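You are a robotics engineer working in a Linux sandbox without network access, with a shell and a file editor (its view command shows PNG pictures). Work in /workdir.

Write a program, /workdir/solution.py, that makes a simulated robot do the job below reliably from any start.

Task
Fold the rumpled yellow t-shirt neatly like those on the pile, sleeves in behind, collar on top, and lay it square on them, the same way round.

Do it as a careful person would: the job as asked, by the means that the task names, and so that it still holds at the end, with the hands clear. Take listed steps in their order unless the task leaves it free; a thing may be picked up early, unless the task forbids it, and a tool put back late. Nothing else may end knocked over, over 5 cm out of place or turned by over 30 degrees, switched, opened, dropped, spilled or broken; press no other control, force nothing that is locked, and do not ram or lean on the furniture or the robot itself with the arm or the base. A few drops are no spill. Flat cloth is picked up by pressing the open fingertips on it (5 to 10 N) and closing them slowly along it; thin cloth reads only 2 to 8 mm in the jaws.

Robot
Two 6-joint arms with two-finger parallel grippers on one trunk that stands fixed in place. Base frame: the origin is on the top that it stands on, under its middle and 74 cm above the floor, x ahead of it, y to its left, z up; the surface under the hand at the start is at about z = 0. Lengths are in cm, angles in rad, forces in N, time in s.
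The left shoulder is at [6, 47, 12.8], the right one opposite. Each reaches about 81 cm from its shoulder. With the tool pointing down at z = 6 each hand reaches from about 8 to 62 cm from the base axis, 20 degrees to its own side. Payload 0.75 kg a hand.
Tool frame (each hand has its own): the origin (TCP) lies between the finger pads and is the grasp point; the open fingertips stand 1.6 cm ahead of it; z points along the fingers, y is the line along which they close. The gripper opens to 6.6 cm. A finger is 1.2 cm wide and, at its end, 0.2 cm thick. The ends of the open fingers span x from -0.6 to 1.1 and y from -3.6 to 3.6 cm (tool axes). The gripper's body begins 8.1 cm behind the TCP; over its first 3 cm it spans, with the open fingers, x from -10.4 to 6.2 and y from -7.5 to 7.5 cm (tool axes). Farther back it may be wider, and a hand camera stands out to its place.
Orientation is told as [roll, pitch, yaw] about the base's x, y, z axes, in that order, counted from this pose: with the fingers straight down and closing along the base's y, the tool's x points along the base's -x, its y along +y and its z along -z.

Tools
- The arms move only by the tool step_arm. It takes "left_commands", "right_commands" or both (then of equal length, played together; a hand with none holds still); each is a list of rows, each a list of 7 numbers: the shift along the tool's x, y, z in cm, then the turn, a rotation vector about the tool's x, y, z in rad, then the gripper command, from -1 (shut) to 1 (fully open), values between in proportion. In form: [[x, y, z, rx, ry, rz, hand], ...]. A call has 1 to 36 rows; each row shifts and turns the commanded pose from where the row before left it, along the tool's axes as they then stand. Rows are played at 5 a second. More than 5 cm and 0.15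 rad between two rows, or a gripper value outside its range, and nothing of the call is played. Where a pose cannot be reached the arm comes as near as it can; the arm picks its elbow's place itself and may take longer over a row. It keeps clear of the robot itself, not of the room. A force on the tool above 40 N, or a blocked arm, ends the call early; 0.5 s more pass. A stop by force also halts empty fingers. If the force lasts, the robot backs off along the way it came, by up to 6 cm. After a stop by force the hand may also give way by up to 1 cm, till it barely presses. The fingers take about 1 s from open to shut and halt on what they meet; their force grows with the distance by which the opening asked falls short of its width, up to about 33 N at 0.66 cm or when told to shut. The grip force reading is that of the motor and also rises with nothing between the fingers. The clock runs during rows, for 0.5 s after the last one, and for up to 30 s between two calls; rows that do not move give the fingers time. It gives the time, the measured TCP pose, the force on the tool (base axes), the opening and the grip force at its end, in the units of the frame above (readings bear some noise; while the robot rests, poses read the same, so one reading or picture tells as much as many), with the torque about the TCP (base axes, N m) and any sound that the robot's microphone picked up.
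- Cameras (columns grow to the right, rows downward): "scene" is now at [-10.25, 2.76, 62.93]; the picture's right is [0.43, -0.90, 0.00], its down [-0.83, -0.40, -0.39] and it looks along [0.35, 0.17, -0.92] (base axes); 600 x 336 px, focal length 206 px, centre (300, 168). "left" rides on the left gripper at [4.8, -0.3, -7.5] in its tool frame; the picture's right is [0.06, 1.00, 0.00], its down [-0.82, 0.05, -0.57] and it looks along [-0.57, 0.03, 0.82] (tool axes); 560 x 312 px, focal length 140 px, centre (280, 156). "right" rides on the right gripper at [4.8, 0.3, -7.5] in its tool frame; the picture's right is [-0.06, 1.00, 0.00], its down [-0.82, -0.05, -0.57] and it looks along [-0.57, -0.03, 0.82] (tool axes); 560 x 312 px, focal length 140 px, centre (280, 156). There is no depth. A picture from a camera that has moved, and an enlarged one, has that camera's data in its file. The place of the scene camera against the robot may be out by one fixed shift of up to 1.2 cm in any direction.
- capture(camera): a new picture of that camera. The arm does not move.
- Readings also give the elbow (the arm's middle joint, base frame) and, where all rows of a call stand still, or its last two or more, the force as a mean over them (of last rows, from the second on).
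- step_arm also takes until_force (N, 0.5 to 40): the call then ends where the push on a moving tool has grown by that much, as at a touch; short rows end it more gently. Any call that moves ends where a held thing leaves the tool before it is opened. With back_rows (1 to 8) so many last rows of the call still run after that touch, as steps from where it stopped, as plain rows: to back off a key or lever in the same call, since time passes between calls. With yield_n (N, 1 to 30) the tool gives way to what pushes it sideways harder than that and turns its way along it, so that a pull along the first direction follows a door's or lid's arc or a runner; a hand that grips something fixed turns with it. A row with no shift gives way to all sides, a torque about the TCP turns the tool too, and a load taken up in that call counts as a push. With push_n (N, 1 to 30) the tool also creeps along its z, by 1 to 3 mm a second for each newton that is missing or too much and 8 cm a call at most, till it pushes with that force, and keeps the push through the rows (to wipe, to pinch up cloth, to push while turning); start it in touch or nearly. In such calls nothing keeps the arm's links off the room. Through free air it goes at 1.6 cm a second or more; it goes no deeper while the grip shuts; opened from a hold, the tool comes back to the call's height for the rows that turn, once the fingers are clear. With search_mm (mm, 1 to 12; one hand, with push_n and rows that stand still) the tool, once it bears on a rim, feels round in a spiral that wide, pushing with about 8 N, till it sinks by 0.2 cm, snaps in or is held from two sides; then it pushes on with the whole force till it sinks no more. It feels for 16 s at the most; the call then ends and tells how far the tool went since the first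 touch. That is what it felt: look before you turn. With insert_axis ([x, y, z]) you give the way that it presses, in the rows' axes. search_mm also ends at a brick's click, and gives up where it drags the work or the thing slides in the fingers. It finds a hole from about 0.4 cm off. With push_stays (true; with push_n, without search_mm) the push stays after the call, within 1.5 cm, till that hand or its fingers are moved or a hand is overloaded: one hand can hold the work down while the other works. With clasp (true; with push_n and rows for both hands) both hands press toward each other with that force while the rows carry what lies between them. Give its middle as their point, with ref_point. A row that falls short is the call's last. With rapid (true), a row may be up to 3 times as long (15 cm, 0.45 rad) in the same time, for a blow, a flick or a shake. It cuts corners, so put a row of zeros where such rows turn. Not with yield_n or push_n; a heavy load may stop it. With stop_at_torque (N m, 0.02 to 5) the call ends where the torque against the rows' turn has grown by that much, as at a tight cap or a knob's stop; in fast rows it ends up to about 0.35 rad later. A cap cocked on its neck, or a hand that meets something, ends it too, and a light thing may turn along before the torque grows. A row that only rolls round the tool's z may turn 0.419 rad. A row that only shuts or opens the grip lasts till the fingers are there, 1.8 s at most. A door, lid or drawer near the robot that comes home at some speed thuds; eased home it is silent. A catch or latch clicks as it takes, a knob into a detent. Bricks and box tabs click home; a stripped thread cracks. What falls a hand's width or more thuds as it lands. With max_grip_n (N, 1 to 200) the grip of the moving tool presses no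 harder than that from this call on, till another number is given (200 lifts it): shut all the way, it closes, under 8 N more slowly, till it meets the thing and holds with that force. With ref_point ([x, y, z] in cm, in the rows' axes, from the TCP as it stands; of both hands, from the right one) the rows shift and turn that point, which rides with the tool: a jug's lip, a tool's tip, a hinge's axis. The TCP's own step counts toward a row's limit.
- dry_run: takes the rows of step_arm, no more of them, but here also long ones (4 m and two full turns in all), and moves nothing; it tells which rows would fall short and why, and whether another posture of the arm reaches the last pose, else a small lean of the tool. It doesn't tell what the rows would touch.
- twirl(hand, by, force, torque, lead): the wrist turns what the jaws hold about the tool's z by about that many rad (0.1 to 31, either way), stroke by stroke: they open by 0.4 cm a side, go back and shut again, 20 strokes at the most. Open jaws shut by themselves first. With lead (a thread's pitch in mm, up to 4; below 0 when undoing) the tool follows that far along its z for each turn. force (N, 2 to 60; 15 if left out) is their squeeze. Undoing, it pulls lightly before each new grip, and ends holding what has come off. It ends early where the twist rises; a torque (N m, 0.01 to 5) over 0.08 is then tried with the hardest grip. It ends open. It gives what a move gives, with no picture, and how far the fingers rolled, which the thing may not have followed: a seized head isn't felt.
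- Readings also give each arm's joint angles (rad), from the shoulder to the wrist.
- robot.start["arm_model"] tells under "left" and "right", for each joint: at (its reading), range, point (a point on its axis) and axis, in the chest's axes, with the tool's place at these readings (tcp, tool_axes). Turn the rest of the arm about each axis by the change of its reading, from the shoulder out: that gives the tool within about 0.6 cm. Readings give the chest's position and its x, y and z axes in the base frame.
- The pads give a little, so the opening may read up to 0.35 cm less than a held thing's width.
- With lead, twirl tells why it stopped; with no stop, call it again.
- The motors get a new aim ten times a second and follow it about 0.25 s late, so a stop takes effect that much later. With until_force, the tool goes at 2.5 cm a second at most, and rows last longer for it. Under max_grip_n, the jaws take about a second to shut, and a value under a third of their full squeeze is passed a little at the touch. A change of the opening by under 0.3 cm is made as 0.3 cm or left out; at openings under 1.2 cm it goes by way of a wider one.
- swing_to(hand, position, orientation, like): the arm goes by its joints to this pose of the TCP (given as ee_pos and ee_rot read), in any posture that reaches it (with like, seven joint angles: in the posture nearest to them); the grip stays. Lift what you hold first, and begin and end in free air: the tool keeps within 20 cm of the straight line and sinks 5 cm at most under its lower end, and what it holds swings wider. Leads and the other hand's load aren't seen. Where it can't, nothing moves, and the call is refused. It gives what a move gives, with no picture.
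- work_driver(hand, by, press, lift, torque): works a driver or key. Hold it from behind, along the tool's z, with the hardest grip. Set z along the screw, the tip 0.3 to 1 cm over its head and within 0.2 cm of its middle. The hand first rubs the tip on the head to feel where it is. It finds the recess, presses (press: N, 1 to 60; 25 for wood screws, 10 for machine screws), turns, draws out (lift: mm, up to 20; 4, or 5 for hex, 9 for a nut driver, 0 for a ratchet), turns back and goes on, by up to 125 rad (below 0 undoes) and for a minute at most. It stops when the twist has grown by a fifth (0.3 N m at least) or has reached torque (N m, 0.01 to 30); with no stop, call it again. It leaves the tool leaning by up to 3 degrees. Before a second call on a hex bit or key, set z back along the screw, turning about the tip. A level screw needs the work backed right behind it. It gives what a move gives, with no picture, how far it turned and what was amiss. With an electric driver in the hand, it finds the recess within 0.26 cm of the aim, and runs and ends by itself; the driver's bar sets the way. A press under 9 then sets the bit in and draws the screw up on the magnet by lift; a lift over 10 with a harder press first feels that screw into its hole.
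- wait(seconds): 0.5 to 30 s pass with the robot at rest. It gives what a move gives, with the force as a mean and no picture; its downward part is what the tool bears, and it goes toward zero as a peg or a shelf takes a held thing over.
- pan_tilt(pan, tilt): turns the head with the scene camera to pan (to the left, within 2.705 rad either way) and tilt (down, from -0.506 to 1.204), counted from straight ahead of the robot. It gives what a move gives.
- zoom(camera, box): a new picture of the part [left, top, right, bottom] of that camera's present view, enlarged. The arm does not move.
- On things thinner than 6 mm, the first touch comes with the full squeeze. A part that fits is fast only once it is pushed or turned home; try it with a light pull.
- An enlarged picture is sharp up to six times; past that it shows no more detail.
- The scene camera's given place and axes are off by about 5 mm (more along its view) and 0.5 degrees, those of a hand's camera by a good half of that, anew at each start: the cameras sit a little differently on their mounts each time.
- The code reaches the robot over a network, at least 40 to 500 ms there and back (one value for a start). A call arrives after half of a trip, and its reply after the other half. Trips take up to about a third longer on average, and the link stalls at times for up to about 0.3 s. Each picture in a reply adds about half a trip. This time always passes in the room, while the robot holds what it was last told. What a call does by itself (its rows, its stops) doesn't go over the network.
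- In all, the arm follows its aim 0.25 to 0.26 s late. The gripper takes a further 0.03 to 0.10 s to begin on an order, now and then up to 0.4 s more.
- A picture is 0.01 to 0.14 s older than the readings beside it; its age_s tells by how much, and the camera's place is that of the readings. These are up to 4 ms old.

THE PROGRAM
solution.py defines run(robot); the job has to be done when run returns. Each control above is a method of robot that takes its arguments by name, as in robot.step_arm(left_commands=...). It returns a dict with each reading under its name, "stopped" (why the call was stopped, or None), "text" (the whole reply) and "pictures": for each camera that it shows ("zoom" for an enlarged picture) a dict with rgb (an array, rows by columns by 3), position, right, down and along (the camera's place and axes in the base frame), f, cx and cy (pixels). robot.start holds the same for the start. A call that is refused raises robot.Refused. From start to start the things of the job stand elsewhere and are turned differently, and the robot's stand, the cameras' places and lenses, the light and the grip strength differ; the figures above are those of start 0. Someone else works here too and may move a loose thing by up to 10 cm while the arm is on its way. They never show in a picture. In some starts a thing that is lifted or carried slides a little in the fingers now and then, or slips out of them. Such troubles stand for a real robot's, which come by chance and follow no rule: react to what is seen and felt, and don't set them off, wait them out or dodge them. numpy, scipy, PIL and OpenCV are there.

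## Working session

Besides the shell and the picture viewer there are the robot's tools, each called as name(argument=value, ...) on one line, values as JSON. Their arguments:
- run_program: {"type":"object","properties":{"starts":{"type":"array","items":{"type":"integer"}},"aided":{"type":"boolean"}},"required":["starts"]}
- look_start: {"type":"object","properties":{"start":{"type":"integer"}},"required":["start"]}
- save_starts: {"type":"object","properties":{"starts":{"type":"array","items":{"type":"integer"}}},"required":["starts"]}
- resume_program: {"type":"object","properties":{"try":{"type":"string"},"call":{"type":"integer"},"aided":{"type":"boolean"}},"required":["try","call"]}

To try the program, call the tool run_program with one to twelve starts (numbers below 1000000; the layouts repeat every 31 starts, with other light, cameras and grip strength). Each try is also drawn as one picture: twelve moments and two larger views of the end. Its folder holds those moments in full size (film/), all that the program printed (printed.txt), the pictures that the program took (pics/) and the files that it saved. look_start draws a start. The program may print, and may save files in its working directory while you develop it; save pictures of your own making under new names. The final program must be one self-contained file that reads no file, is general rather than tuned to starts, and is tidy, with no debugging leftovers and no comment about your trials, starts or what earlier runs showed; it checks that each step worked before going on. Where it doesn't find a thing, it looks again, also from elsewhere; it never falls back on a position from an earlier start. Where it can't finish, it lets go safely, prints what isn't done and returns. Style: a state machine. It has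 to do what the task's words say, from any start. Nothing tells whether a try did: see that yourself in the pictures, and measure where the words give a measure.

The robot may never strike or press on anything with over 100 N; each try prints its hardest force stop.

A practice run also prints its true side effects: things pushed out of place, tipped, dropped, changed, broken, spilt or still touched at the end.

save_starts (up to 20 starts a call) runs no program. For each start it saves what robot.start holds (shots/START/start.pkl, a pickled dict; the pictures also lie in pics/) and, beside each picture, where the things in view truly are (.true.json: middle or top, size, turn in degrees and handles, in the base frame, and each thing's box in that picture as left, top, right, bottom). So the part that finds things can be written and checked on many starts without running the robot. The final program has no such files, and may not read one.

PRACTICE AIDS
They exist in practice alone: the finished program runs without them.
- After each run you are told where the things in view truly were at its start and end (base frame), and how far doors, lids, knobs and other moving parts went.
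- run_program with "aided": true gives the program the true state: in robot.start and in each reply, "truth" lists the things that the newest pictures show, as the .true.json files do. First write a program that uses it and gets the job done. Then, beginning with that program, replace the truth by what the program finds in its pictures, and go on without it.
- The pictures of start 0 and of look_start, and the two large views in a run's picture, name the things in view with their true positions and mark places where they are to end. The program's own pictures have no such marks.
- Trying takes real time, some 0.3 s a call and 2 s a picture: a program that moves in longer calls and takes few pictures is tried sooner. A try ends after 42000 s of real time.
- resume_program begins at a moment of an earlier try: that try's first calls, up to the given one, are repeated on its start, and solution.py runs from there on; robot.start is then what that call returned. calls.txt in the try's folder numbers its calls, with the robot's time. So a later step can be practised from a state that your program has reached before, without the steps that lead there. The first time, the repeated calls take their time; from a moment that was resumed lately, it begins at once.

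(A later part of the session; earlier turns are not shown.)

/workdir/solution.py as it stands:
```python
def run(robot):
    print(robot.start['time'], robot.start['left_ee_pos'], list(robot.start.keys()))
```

View /workdir/view/b.png

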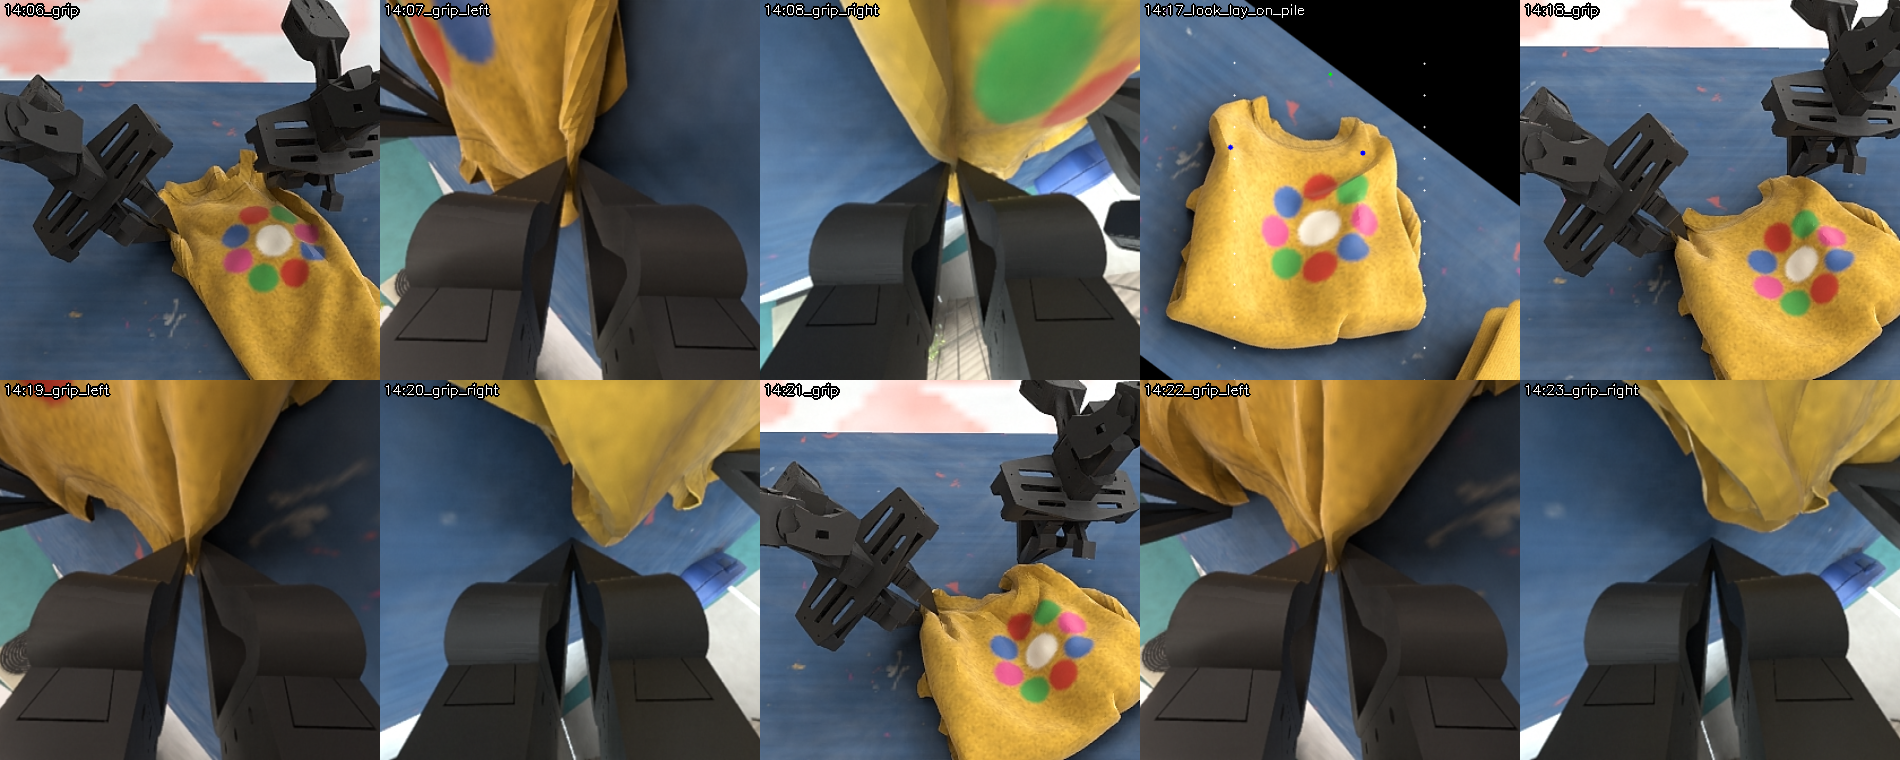

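View /workdir/view/a.png

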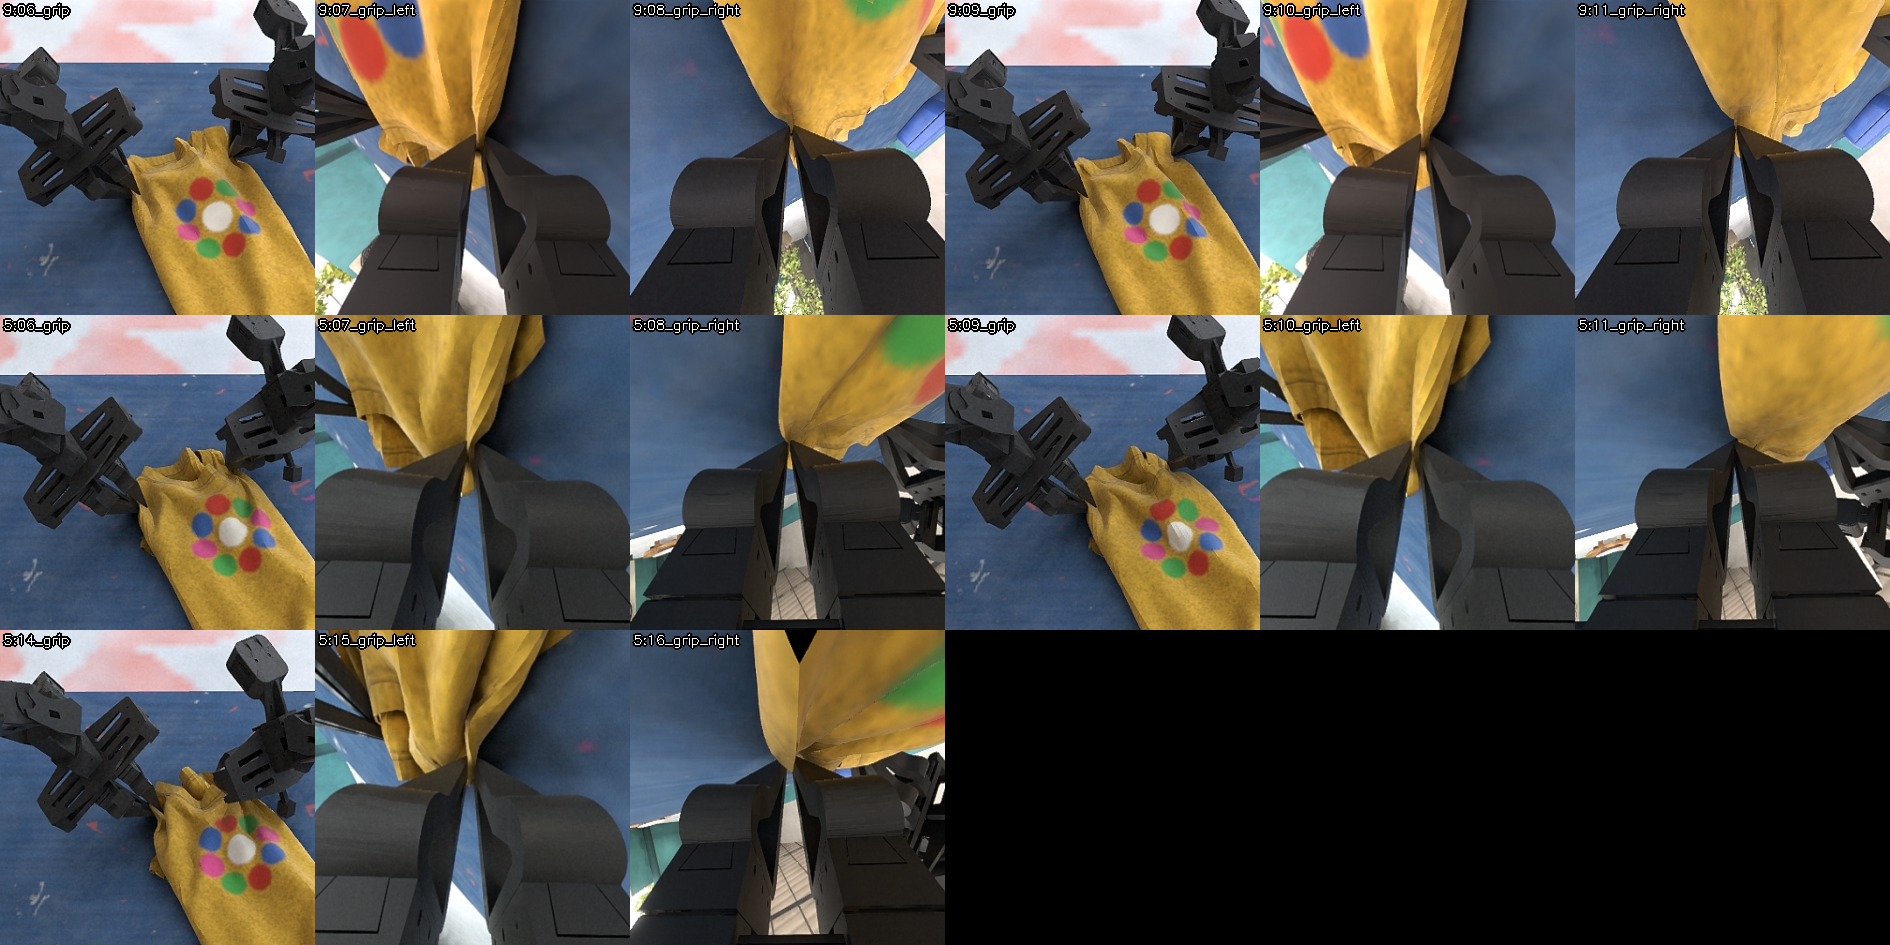

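```bash
cd /workdir; for s in 19 21 25 26 27 28 29 30 5 7 8 9; do echo "== $s $(head -1 runs/016_start$s/log.txt)"; tail -n +3 runs/016_start$s/log.txt | cut -c1-100 | tr '\n' '|'; echo; done; tail -50 runs/016_start25/solution.py; ls runs/016_start5
```

```text
== 19 (53, 4, 4, 0.5, 3, 5)
down e[ 0.8  0.  -0. ] F[ 3.7 -1.9  6. ] W3.96|slid e[ 2.6  0.1 -0.1] F[19.8 -2.2 12. ] W3.99|shut e[-0.   0.4  0.6] F[-6.6 12.1 17.9] W0.28|lifted e[ 0.1  0.6 -1.1] F[-1.1  0.8 -5.8] W0.28|
== 21 (35, 4.5, 3, 2, 3, 5)
down e[0.7 0.1 0.3] F[2.  0.9 8.5] W4.48|slid e[1.7 0.1 0.4] F[8.2 2.  8.8] W4.54|shut e[ 0.6 -0.1  0.4] F[ 1.1  1.6 10.9] W0.16|lifted e[ 0.2  0.6 -1.1] F[ 0.7  0.8 -5.9] W0.16|
== 25 (45, 4, 3.5, 1, 3, 5)
down e[ 1.  -0.1  1.5] F[ 5.8  3.6 22.4] W3.85|slid e[4.4 0.8 1.5] F[17.5 12.1 29.6] W3.89|shut e[3.9 0.3 1.6] F[14.6 10.1 26.5] W0.00|lifted e[-0.1  0.4 -0.9] F[ 0.3 -0.3 -5. ] W0.00|
== 26 (22, 5, 1, 4, 5, 5)
down e[0.7 0.  0.5] F[ 1.1  3.1 16. ] W4.95|slid e[1.7 0.2 0.5] F[ 6.7  0.3 14.6] W4.98|shut e[ 1.5 -0.3  0.7] F[ 5.7 -1.  13.6] W0.18|lifted e[ 0.2  0.6 -1.2] F[ 0.5  0.3 -5.1] W0.18|
== 27 (22, 6, 1, 4, 5, 14)
down e[ 0.7 -0.   0.4] F[ 1.3  1.3 11.2] W5.97|slid e[1.6 0.3 0.4] F[7.  2.3 9.1] W6.04|shut e[ 0.8 -0.1  0.6] F[1.8 0.2 7.9] W0.23|lifted e[ 0.2  0.4 -0.8] F[ 0.4 -0.4 -5.2] W0.23|
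== 28 (3, 6, 0, 6.5, 9, 14)
down e[ 0.9 -0.3  0.9] F[ 0.1  4.4 19.7] W5.99|shut e[ 1.7 -0.5  1. ] F[ 6.5 -0.9 18.3] W0.79|lifted e[ 0.3  0.6 -0.8] F[ 1.5  0.9 -5.4] W0.32|
== 29 (35, 5.5, 3, 2, 3, 14)
down e[ 0.7  0.2 -0.1] F[4.1 0.2 8.2] W5.47|slid e[ 1.8  0.3 -0.1] F[ 9.9 -1.6  7. ] W5.53|shut e[ 0.3 -0.1  0.2] F[ 1.1 -0.8  9.4] W0.36|lifted e[-0.   0.7 -1. ] F[ 0.   0.7 -5.6] W0.35|
== 30 (8, 6, 0, 6, 9, 14)
down e[0.6 0.1 0.4] F[ 0.2  1.7 11.5] W6.05|shut e[ 1.6 -0.4  0.8] F[ 6.  -3.8 13.5] W0.59|lifted e[ 0.3  0.7 -1.1] F[ 1.5 -0.4 -5.8] W0.58|
== 5 (3, 5.5, 0, 6, 9, 5)
down e[0.8 0.  0.4] F[ 1.5  0.3 12.1] W5.53|shut e[ 1.6 -0.3  0.6] F[ 5.3 -4.7 13. ] W0.66|lifted e[ 0.5  0.7 -1. ] F[ 0.8 -0.4 -4.7] W0.32|
== 7 (45, 5, 3.5, 1, 3, 14)
down e[0.7 0.1 0.3] F[3.4 1.3 7.3] W4.91|slid e[2.3 0.5 0.3] F[12.6  8.3 13.2] W4.93|shut e[ 0.2 -0.2  0.6] F[-2.5  2.  13.6] W0.29|lifted e[-0.1  0.5 -0.8] F[-0.4 -0.3 -5.5] W0.26|
== 8 (53, 5, 4, 0.5, 3, 14)
down e[0.7 0.1 0.1] F[2.1 1.5 7.4] W4.93|slid e[2.4 0.3 0.1] F[14.6  0.9  9.6] W4.96|shut e[-0.3  0.1  0.7] F[-10.9  10.2  19.4] W0.41|lifted e[-0.   0.3 -0.8] F[-1.5  0.4 -5.5] W0.39|
== 9 (8, 5.5, 0, 5.5, 9, 5)
down e[0.8 0.1 0.4] F[ 2.8 -1.7 11.1] W5.44|shut e[ 1.6 -0.2  0.8] F[ 5.7 -1.  17.7] W0.22|lifted e[ 0.3  0.7 -1. ] F[ 0.3  2.1 -5.3] W0.20|
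                arms.resync()
            self.hands.withdraw(side)

    def recover(self):
        self._free_hands()
        return State.ASSESS if self.eyes.calibrated else State.CALIBRATE

    def done(self):
        print("The shirt lies folded on the pile.")

    def give_up(self):
        try:
            if any(self.arms.holds_cloth(side) for side in SIDES):
                self._free_hands()
        except (Setback, self.robot.Refused) as setback:
            print(f"The hands could not be cleared: {setback}")
        print("Not done: the shirt does not lie neatly folded on the pile.")


def run(robot):
    Job(robot).run()


import os, re, sys
np.set_printoptions(precision=1, suppress=True, linewidth=200)
# roll, opening, slide before shutting, slide while shutting, force, place along the outline from the cuff
VAR = {25: (45, 4, 3.5, 1, 3, 5), 21: (35, 4.5, 3, 2, 3, 5), 19: (53, 4, 4, 0.5, 3, 5), 5: (3, 5.5, 0, 6, 9, 5), 9: (8, 5.5, 0, 5.5, 9, 5), 26: (22, 5, 1, 4, 5, 5),
       7: (45, 5, 3.5, 1, 3, 14), 29: (35, 5.5, 3, 2, 3, 14), 8: (53, 5, 4, 0.5, 3, 14), 28: (3, 6, 0, 6.5, 9, 14), 30: (8, 6, 0, 6, 9, 14), 27: (22, 6, 1, 4, 5, 14)}


def run(robot):
    no = int(re.findall(r'start(\d+)', os.getcwd())[-1]); roll, w, s1, s2, force, along = VAR[no]; roll = math.radians(roll)
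    j = Job(robot); j.calibrate(); j.look(CLOTH_HEIGHT); S = j.sight.silhouette; O = S.outline; a, h = j.arms, j.hands; s = 'left'
    r = np.linalg.norm(O - S.centre, axis=1); k = min(tips_of(S), key=lambda t: -np.roll(r, 20 - t[0])[:41].mean())[0]
    k0 = k; g = max((1, -1), key=lambda g: O[(k + 16 * g) % len(O)] @ direction(heading(O[k] - S.centre) + QUARTER)); k = (k + g * 4 * along) % len(O)
    t = unit(O[(k + 8) % len(O)] - O[k - 8]); d = np.array([-t[1], t[0]]); d *= np.sign(d @ (S.centre - O[k])); P = O[k]; D = at_height(d, 0.0)
    R = turn(roll * np.cross(D, UP)); y = R @ D
    yaw = min((heading(d) + g * QUARTER for g in (1, -1)), key=lambda q: abs(wrapped(q - bearing(s, P))))
    M = at_height(P - 1.5 * d, 0.0) + (w / 2 + .15) * y; axes = R @ tool_axes(yaw, 0.0)
    ims = []; log = ['cuff %s P %s d %s' % (O[k0], P, d)]
    def snap(tag):
        ims.append(robot.capture(camera=s)['pictures'][s]['rgb'][:312, 124:436, ::-1]); ims.append(cv2.resize(j.eyes.enlarge(at_height(P, 2), 7)['rgb'][:, 132:468, ::-1], (312, 312)))
        log.append('%s e%s F%s W%.2f' % (tag, a.lag(s), np.array(a.reading[s + '_ft_force']), a.width(s)))
    try:
        h.go({s: (M + 2.6 * UP, axes)}, {s: w}); h._touch({s: M}); h._press([s], force); a.flush(); snap('down')
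        if s1: a.move({s: [(a.aim[s][0] + s1 * D, None)]}, 1.0); snap('slid')
        a.work_fingers({s: 0.0}, 7, {s: s2 * D - w / 2 * y}); a.pause([s], 1); a.flush(); snap('shut')
        a.move({s: [(a.aim[s][0] + 6 * UP, None)]}, 1.5); snap('lifted')
    except Setback as e: log.append(str(e))
    open('log.txt', 'w').write(str(VAR[no]) + '\n' + '\n'.join(log) + '\n'); cv2.imwrite('strip.png', np.hstack(ims))
calls.txt
film
film.png
log.txt
pics
printed.txt
solution.py
strip.png
```

```bash
cd /workdir; python - <<'E'
import cv2,numpy as np
rows=[]
for s in (28,30,5,9,27,29):
    im=cv2.imread(f'runs/016_start{s}/strip.png')
    if im.shape[1]>6*312: im=np.hstack([im[:,:624],im[:,1248:]])
    cv2.putText(im,str(s),(5,25),0,.9,(255,255,255),2); rows.append(im)
cv2.imwrite('view/a.png',np.vstack(rows))
E
grep -h 'look area.*folded (.*, .*)' runs/015_start{25,9,5,19,21,30}/log.txt | cut -c1-200; grep -h 'HIGH =' runs/015_start5/solution.py; grep -h -A4 FOLD_IN_HALF runs/015_start{25,9,5,19,21,30}/log.txt | grep press | cut -c1-200
```

```text
[87] 160s/6647 look area 843 print 64 | folded (-1, 1) len 42.8 top 1.0 hem(r 0.15 s -0.01) side-1(9.6..10.2 r 0.07 b 0.1) side1(9.5..10.2 r 0.14 b 0.4) print [  0.1 -13.6] wr 11
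[123] 210s/7835 look area 471 print 51 | folded (-1, 1) len 21.7 top -0.2 hem(r 0.18 s 0.35) side-1(13.0..10.1 r 1.02 b 2.0) side1(12.5..9.5 r 0.56 b 0.4) print [  1.  -14.4] wr 22
[91] 161s/6463 look area 820 print 62 | folded (-1, 1) len 42.9 top 1.9 hem(r 0.24 s 0.17) side-1(8.5..10.2 r 0.10 b 0.2) side1(8.9..10.6 r 0.37 b 0.7) print [  0.2 -13.2] wr 56
[128] 207s/7696 look area 457 print 61 | folded (-1, 1) len 20.4 top 1.5 hem(r 0.16 s -0.01) side-1(13.3..9.0 r 0.19 b 0.5) side1(10.4..6.3 r 0.14 b 0.2) print [ -2.  -14.3] wr 16
[82] 154s/6721 look area 790 print 62 | folded (1, -1) len 43.0 top 1.2 hem(r 0.13 s -0.01) side-1(9.6..10.1 r 0.38 b 0.9) side1(8.0..8.5 r 0.15 b 0.4) print [  0.7 -13.5] wr 44
[113] 201s/7864 look area 406 print 60 | folded (1, -1) len 21.8 top -0.7 hem(r 0.11 s -0.05) side-1(13.1..15.1 r 0.16 b 0.2) side1(7.2..9.2 r 0.17 b 0.3) print [ -2.3 -14.2] wr 9
[77] 151s/6015 look area 808 print 52 | folded (1, -1) len 41.7 top 1.2 hem(r 0.04 s 0.04) side-1(9.2..9.7 r 0.82 b 1.9) side1(9.5..10.0 r 0.14 b 0.2) print [  1.1 -12.1] wr 0
[96] 182s/6994 look area 433 print 55 | folded (1, -1) len 22.1 top 0.8 hem(r 0.14 s -0.12) side-1(11.8..10.6 r 0.13 b 0.2) side1(10.1..8.8 r 0.46 b 0.4) print [ -0.5 -14.4] wr 8
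[76] 147s/5734 look area 807 print 51 | folded (1, -1) len 41.1 top 1.4 hem(r 0.40 s 0.16) side-1(8.5..8.3 r 0.36 b 0.8) side1(11.6..11.3 r 0.35 b 0.3) print [  0.4 -13.2] wr 31
[109] 198s/7641 look area 409 print 53 | folded (1, -1) len 19.9 top 0.4 hem(r 0.10 s 0.09) side-1(10.5..7.7 r 0.46 b 0.5) side1(12.7..9.9 r 0.28 b 0.2) print [  0.1 -14.4] wr 4
[76] 157s/6307 look area 812 print 58 | folded (1, -1) len 41.9 top 2.3 hem(r 0.39 s 0.06) side-1(11.6..11.7 r 0.18 b 0.6) side1(7.2..7.3 r 0.10 b 0.3) print [ -0.8 -11.7] wr 40
[109] 214s/7925 look area 425 print 52 | folded (1, -1) len 21.8 top -0.5 hem(r 0.03 s -0.11) side-1(10.9..8.4 r 0.28 b 0.5) side1(12.0..9.6 r 0.59 b 0.8) print [  0.8 -14.4] wr 27
HIGH = dict(HALF_FOLD_RISE=[(25.5, 4), (27, 10), (29, 17.5)], HALF_FOLD_SLOPE=[(24, 17.7), (18, 17), (12.5, 14), (7.5, 10), (3.2, 5.5), (0, 1.5)])
     press l r=29 tilt=30 z3.2 F3>z0.9 F7>z0.9 F12>z0.8 F6 e[0.3 0. ] W0.44>z4.1 F-4>z5.5 F-5>z3.0 F1>z0.9 F7>z0.9 F12>z0.8 F8 e[ 0.4 -0.6] W0.41>z4.1 F-6>z5.6 F-5>z3.3 F2>z0.9 F12>z0.9 F13>z0.9 F13>z
     press r r=67 tilt=50 z2.3 F3>z0.1 F6>z0.0 F12>z0.1 F10 e[-0.2  0.4] W0.33>z1.2 F-4>z2.3 F-5>z2.2 F2>z0.0 F6>z-0.0 F10>z0.1 F11 e[-0.4  1.1] W0.44>z0.7 F-4>z1.5 F-5>z2.2 F2>z0.2 F3>z0.0 F7>z0.0 F1
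     press l r=30 tilt=30 z3.5 F4>z0.6 F12>z0.6 F14>z0.5 F8 e[ 0.2 -0.2] W0.24>z4.0 F-4>z5.6 F-5>z3.0 F1>z0.7 F8>z0.7 F10>z0.6 F14>z0.6 F10 e[ 0.5 -0.7] W0.36>z3.7 F-6>z5.3 F-5>z3.3 F3>z0.7 F11>z0.6 F
     press r r=69 tilt=50 z2.8 F4>z-0.2 F5>z-0.2 F10>z-0.3 F8 e[-0.3  0.6] W0.26>z0.4 F-5>z1.8 F-4>z2.2 F2>z0.1 F2>z-0.2 F6>z-0.1 F10>z-0.2 F13 e[-0.  1.] W0.36>z-0.1 F-3>z0.7 F-5>z2.2 F2>z0.2 F3>z-0.
     press l r=37 tilt=30 z3.4 F4>z0.9 F15>z0.9 F12 e[ 0.3 -0.3] W0.38>z3.9 F-6>z5.4 F-5>z2.9 F2>z1.0 F9>z1.0 F10 e[ 0.7 -0.5] W0.63 20s
     press r r=62 tilt=30 z2.8 F4>z0.4 F9>z0.3 F10 e[-0.1  0.3] W0.53>z0.3 F10 e[-0.1  0.3] W0.53>z0.3 F10 e[-0.1  0.3] W0.53>z0.3 F10 e[-0.1  0.3] W0.53>z0.3 F10 e[-0.1  0.3] W0.53>z0.3 F10 e[-0.1  0
     press l r=57 tilt=30 z3.0 F3>z0.3 F8>z0.3 F14>z0.3 F11 e[-0.  0.] W0.72 12s
     press r r=40 tilt=5 z2.8 F3>z0.3 F5>z0.3 F12>z0.3 F12 e[ 0.4 -0.1] W0.63 12s
     press l r=55 tilt=5 z3.1 F4>z0.3 F10>z0.3 F10 e[0.1 0. ] W0.28>z2.3 F-5>z3.8 F-5>z3.1 F2>z0.3 F12>z0.2 F12 e[0.1 0.1] W0.34>z2.5 F-4>z3.9 F-5>z3.1 F3>z0.3 F11>z0.3 F13 e[ 0.2 -0.1] W0.32 31s
     press r r=45 tilt=5 z3.1 F3>z0.3 F6>z0.2 F11 e[-0.2  0.1] W0.30>z3.2 F-4>z4.7 F-4>z3.3 F3>z0.3 F8>z0.2 F13 e[0.2 0.3] W0.50>z0.2 F13 e[0.2 0.3] W0.50>z0.2 F14 e[0.2 0.3] W0.50>z0.2 F14 e[0.2 0.3]
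     press l r=36 tilt=30 z3.3 F3>z0.9 F14>z0.8 F9 e[ 0.1 -0.1] W0.41>z4.0 F-5>z5.5 F-4>z3.0 F2>z0.9 F10>z0.9 F13>z0.8 F11 e[ 0.9 -0.4] W0.61>z0.8 F10 e[ 0.9 -0.4] W0.59>z0.8 F11 e[ 0.9 -0.4] W0.59>z0
     press r r=70 tilt=50 z2.7 F3>z0.7 F8>z0.7 F11 e[-0.4  0.5] W0.34>z1.1 F-4>z2.5 F-4>z2.3 F2>z0.7 F6>z0.7 F10>z0.7 F11 e[-0.4  1.1] W0.40>z0.8 F-4>z1.8 F-4>z2.4 F2>z0.7 F5>z0.7 F11>z0.7 F14 e[-0.  
```

View /workdir/view/a.png

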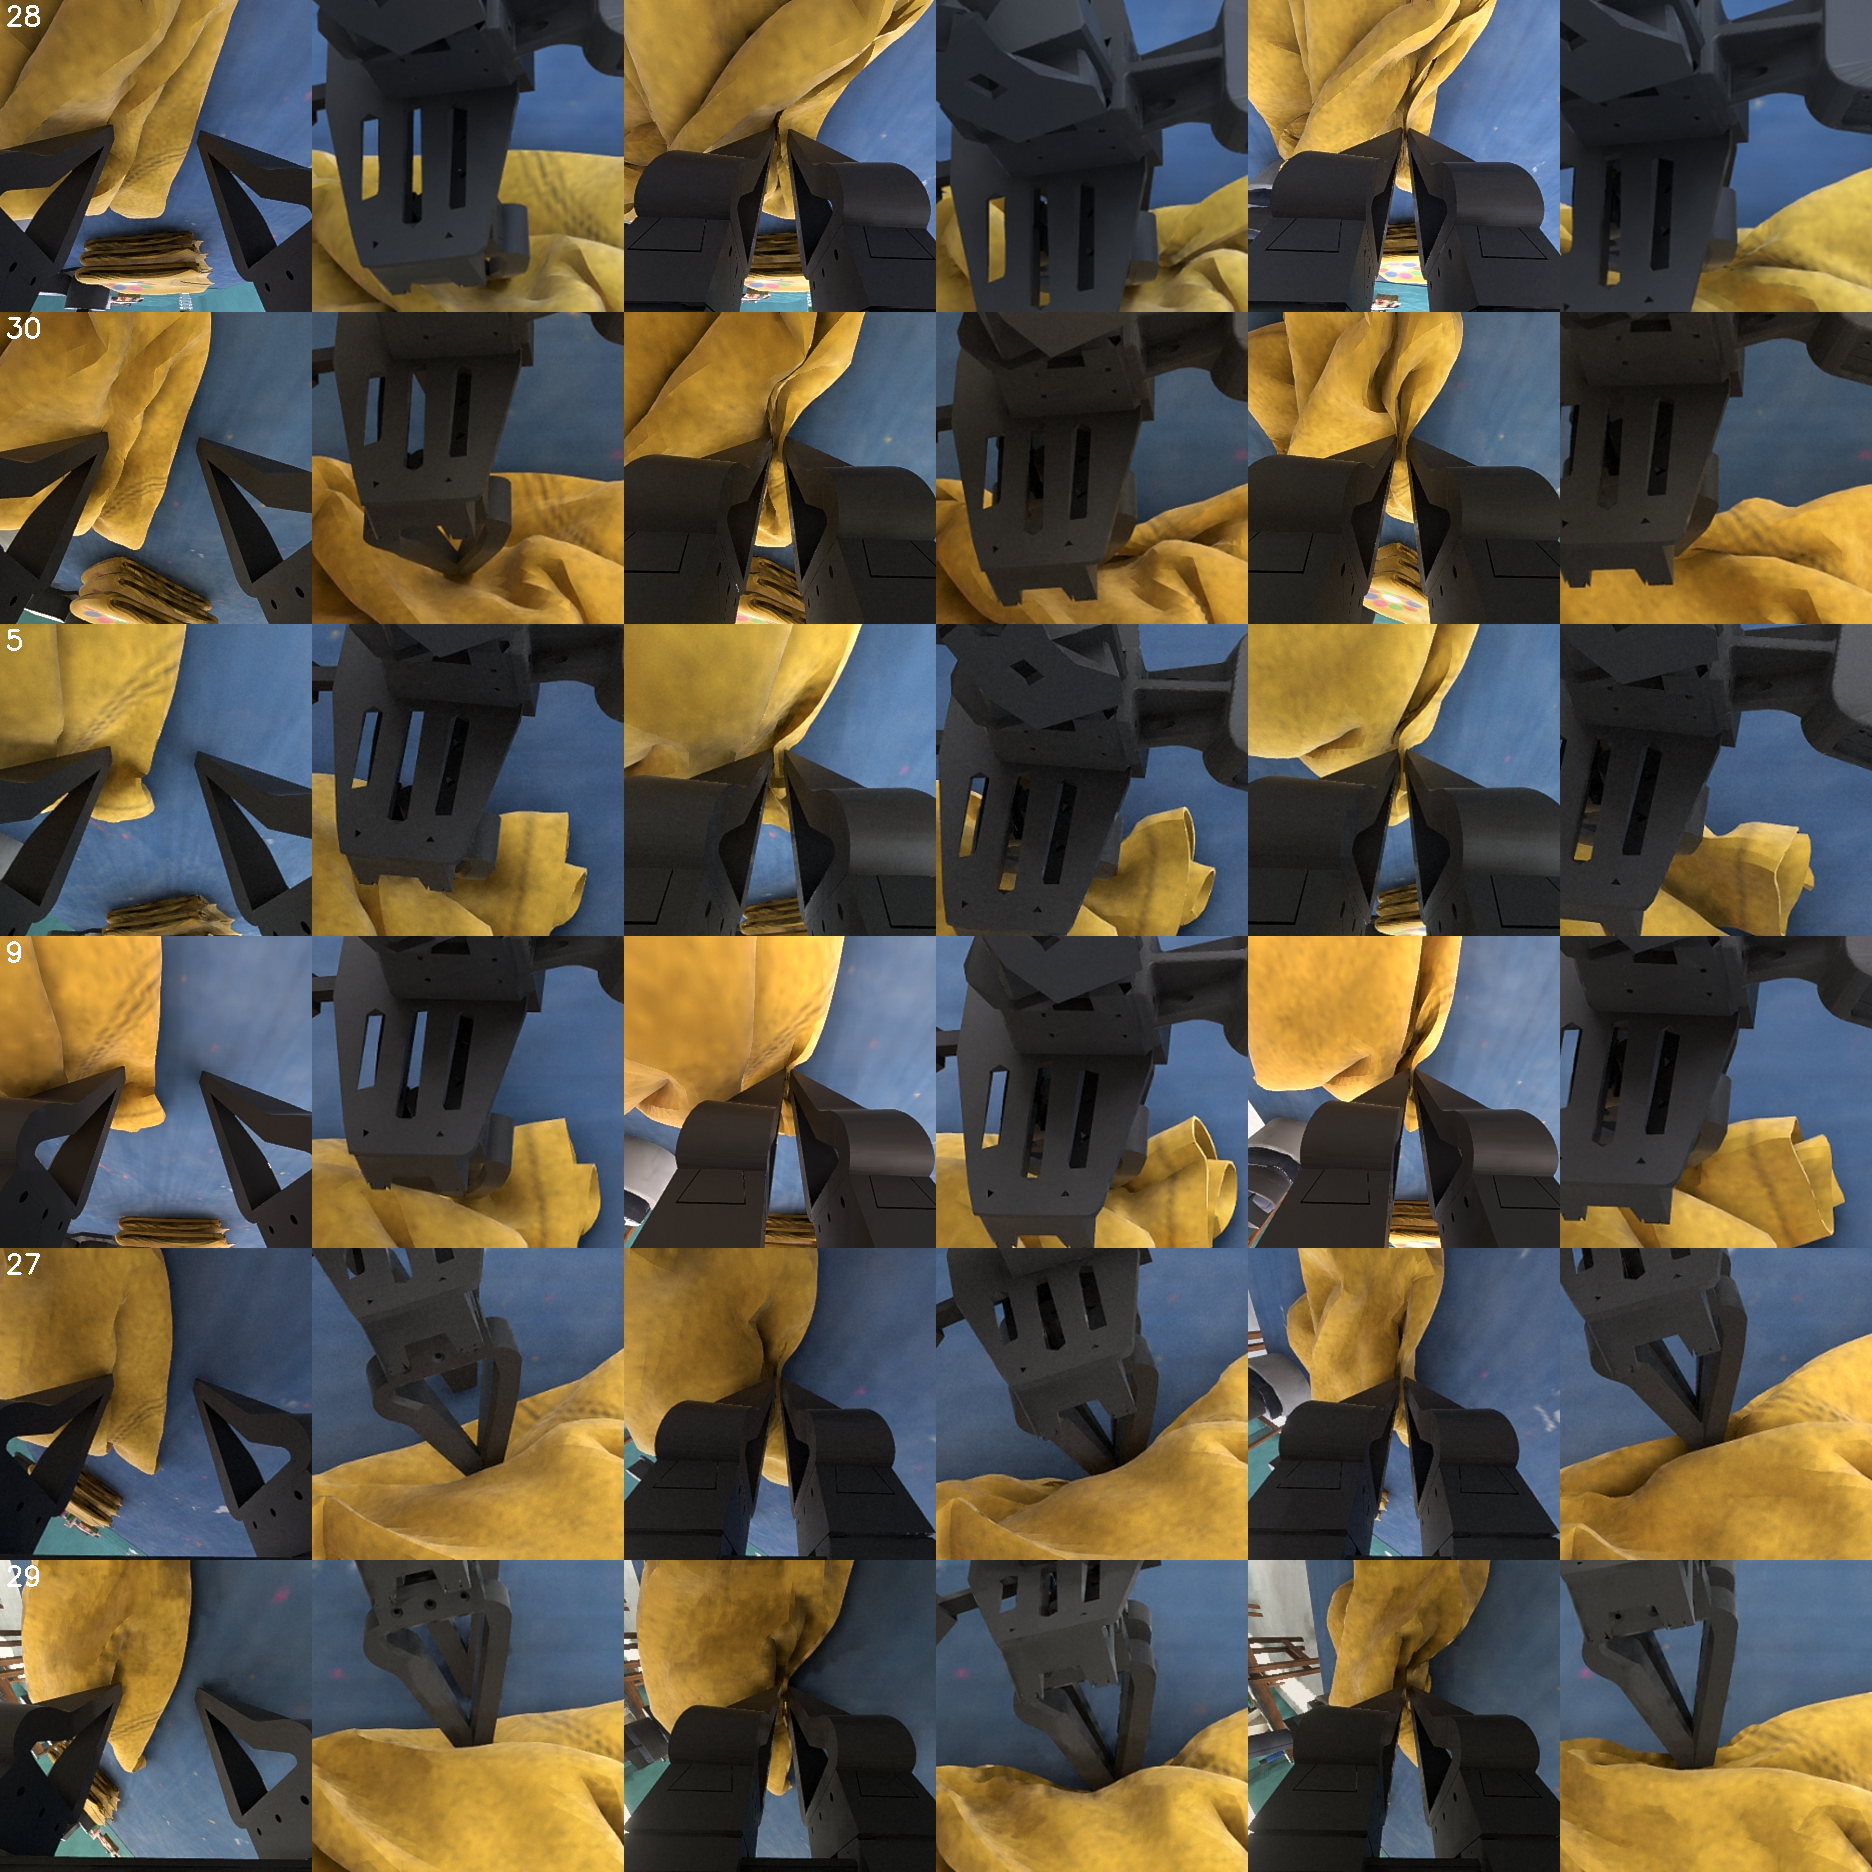

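```bash
cd /workdir; grep -n 'CREASE' old/src015/*.py | cut -c1-190; grep -n 'FOLD_OPENING, \|HALF_OPENING\|RELEASE,\|FOLD_SLOPE = \|FOLD_RISE = ' old/src015/*.py | cut -c1-200; sed -n '/def _crease_ends/,/def fold_in_half/p' old/src015/i_job.py; grep -h -A1 'look area.*folded (.*,)' runs/015_start{25,9,5,19,21,30,12,13,14,24,4,15}/log.txt | grep look | cut -c1-200
```

```text
old/src015/d_pattern.py:6:LENGTH, HALF_WIDTH, PRINT_DEPTH, CREASE = 43.2, 15.3, 14.4, 9.45
old/src015/d_pattern.py:112:                                    way * (CREASE if way in folded else HALF_WIDTH)) for way in (-1, 1)}
old/src015/h_survey.py:125:    return {top_hand: np.array([way * CREASE, TOP_PINCH]), OTHER[top_hand]: np.array([way * CREASE, HEM_PINCH])}
old/src015/h_survey.py:144:        body[:, 0] = way * np.minimum(way * body[:, 0], CREASE)
old/src015/h_survey.py:148:        later += places.firm(*lattice((-CREASE, CREASE), (TOP_PINCH, -22, HEM_PINCH)), (0, 0), (0, -LENGTH))
old/src015/h_survey.py:151:        later += 0.5 * places.firm(*lattice((-CREASE, 0, CREASE), [-22 - HALF_FOLD_TRAVEL]))
old/src015/i_job.py:166:        faults = {way: max(abs(trunk.reach(way, -5) - CREASE) / 2.1, abs(trunk.sides[way].slope) / 0.085,
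old/src015/i_job.py:170:            worst = max(worst, abs(trunk.width(-10) - 2 * CREASE) / 2.1, (trunk.width(-40) - trunk.width(-5)) / 2.4,
old/src015/i_job.py:184:        faults += [abs(trunk.width(v) - 2 * CREASE) / 2.6 for v in (-4, -18)]
old/src015/i_job.py:309:                top, hem = self._crease_ends(way, CREASE + self.FOLD_MARGIN[0], CREASE + self.FOLD_MARGIN[0])
old/src015/i_job.py:330:        top = (3 * CREASE - trunk.reach(first, -5)) / 2
old/src015/h_survey.py:114:FIRST_FOLD_SLOPE = np.array([(41, 35.5), (35, 32), (29, 25.5), (23, 18.5), (16, 13), (10, 8.2), (5, 4.5), (0, 1.0)])
old/src015/h_survey.py:115:SECOND_FOLD_RISE = np.array([(1.8, 5), (5.5, 10), (10.5, 14.5), (15, 16.5), (19, 16.5)])
old/src015/h_survey.py:116:SECOND_FOLD_SLOPE = np.array([(14, 11.8), (9.5, 8.2), (4.7, 4.4), (0, 1.0)])
old/src015/h_survey.py:117:HALF_FOLD_RISE = np.array([(26, 4), (28.5, 9), (32, 15)])
old/src015/h_survey.py:118:HALF_FOLD_SLOPE = np.array([(24, 15.5), (17, 15.3), (12, 13.5), (7.5, 10), (3.2, 5.5), (0, 1.5)])
old/src015/i_job.py:28:    FOLD_OPENING, FOLD_MARGIN, STRETCH, SLACK = 3.2, (-0.6, 0.5), 1.4, 0.6
old/src015/i_job.py:29:    RELEASE, SWEEP = 1.5, 3.0
old/src015/i_job.py:30:    HALF_OPENING, HALF_INSET, HEM_SHORT = 4.0, 2.0, 0.3
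old/src015/i_job.py:319:        self.hands.pinch(plan.starts, self.FOLD_OPENING, layers=2)
old/src015/i_job.py:323:        self.hands.let_go(SIDES, self.RELEASE, self.SWEEP * way * frame.u)
old/src015/i_job.py:342:        self.hands.pinch(plan.starts, self.FOLD_OPENING, layers=2)
old/src015/i_job.py:346:        self.hands.let_go(SIDES, self.RELEASE, self.SWEEP * way * frame.u)
old/src015/i_job.py:361:        self.hands.pinch(plan.starts, self.HALF_OPENING, layers=4)
    def _crease_ends(self, way, top, hem):
        """Where to pinch a crease that lies so far out at the shoulder and at the hem, in the trunk's frame."""
        shoulder = np.clip(self.trunk.top_at(way * top) - 2.0, TOP_PINCH - 1.5, TOP_PINCH + 0.8)
        return np.array([way * top, shoulder]), np.array([way * hem, self.trunk.hem.at(way * hem) + 2.0])

    def fold_first_side(self):
        """Hangs the shirt from the crease of one side and lays it down over that side and its sleeve."""
        trunk, options = self.trunk, []
        for (way, top_hand), (cost, frame) in self.survey.strips.items():
            if way not in self.sides_to_fold:
                continue
            if way in self.folded:
                top, hem = self._crease_ends(way, trunk.reach(way, -5) - 1.2, trunk.reach(way, -40) - 1.2)
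            else:
                top, hem = self._crease_ends(way, CREASE + self.FOLD_MARGIN[0], CREASE + self.FOLD_MARGIN[0])
            points = {top_hand: trunk.frame.world(top), OTHER[top_hand]: trunk.frame.world(hem)}
            spots = fold_spots(way, top_hand)
            spots[top_hand][1] += self.STRETCH / 2
            spots[OTHER[top_hand]][1] = spots[top_hand][1] - max(np.linalg.norm(top - hem), 36.5) - self.STRETCH
            pinches = {side: Pinch(point, trunk.frame.angle + QUARTER, strictness=8) for side, point in points.items()}
            legs = hang_and_lay({side: pinch.point for side, pinch in pinches.items()},
                                {side: frame.world(spot) for side, spot in spots.items()}, way * frame.u, FIRST_FOLD_SLOPE)
            options.append((cost + pair_cost(points), (pinches, legs, 3.0), way, frame))
        plan, way, frame = self._cheapest(options)
        self.hands.pinch(plan.starts, self.FOLD_OPENING, layers=2)
        self.last_move, self.folded, self.laid_in = State.FOLD_FIRST_SIDE, (way,), frame
        self.hands.carry(plan.legs[0], 3.5, rest=3)
        self.hands.lay(plan.legs[1], 2.8)
        self.hands.let_go(SIDES, self.RELEASE, self.SWEEP * way * frame.u)
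        return State.ASSESS

    def fold_second_side(self):
        """Lifts the other crease just so far that its side swings under, and sets it down again."""
        trunk, first = self.trunk, self.folded[0]
        way, frame = -first, self.trunk.frame
        top = (3 * CREASE - trunk.reach(first, -5)) / 2
        hem = top - 0.3 + np.clip(trunk.reach(first, -5) - trunk.reach(first, -40), -2, 2)
        ends = self._crease_ends(way, top + self.FOLD_MARGIN[1], hem + self.FOLD_MARGIN[1])
        shifts = [np.array([-way * self.SLACK, end * 0.4 * self.STRETCH]) for end in (1, -1)]
        options = []
        for spots, shift in zip(both_ways(*ends), both_ways(*shifts)):
            points = {side: frame.world(spot) for side, spot in spots.items()}
            pinches = {side: Pinch(point, frame.angle + QUARTER, strictness=8) for side, point in points.items()}
            legs = [{side: lay_points(frame.world(spots[side] + shift[side]), way * frame.u, profile) for side in SIDES}
                    for profile in (SECOND_FOLD_RISE, SECOND_FOLD_SLOPE)]
            options.append((pair_cost(points), (pinches, legs, 3.0)))
        plan, = self._cheapest(options)
        self.hands.pinch(plan.starts, self.FOLD_OPENING, layers=2)
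        self.last_move, self.folded, self.laid_in = State.FOLD_SECOND_SIDE, (first, way), frame
        self.hands.carry(plan.legs[0], 2.8, rest=2)
        self.hands.lay(plan.legs[1], 2.5)
        self.hands.let_go(SIDES, self.RELEASE, self.SWEEP * way * frame.u)
        return State.ASSESS

    def _edge_spots(self, level, inset):
        """Spots just inside the folded shirt's two creases, shared out between the hands as the pile needs it."""
        return {side: np.array([way * (self.trunk.reach(way, level) - inset), level]) for side, way in self.survey.edge_of.items()}

    def fold_in_half(self):
[74] 136s/5971 look area 1153 print 62 | folded (-1,) len 42.6 top 1.0 hem(r 0.05 s -0.00) side-1(9.7..9.6 r 0.12 b 0.3) side1(15.4..15.3 r 0.06 b 0.1) print [  0.4 -13.5] wr 40
[78] 138s/5844 look area 1209 print 63 | folded (-1,) len 42.6 top 1.5 hem(r 0.12 s 0.05) side-1(9.7..13.9 r 0.17 b 0.4) side1(15.1..15.3 r 0.17 b 0.1) print [ -0.7 -14. ] wr 88
[69] 129s/6082 look area 1126 print 65 | folded (1,) len 43.1 top 1.3 hem(r 0.13 s 0.00) side-1(16.9..15.0 r 0.04 b 0.1) side1(8.3..9.3 r 0.15 b 0.5) print [  0.2 -13.8] wr 23
[63] 123s/5204 look area 1121 print 58 | folded (1,) len 42.6 top 1.5 hem(r 0.14 s 0.05) side-1(15.9..15.2 r 0.14 b 0.1) side1(9.2..9.7 r 0.16 b 0.2) print [  0.7 -12.9] wr 0
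[62] 120s/4903 look area 1166 print 57 | folded (1,) len 43.1 top 1.0 hem(r 0.07 s -0.01) side-1(17.8..14.9 r 0.19 b 0.5) side1(11.1..9.1 r 0.11 b 0.1) print [ -0.4 -14. ] wr 2
[63] 129s/5442 look area 1168 print 60 | folded (1,) len 42.9 top 1.8 hem(r 0.16 s -0.03) side-1(17.4..15.0 r 0.10 b 0.1) side1(8.7..11.5 r 0.09 b 0.3) print [  0.5 -12.5] wr 9
```

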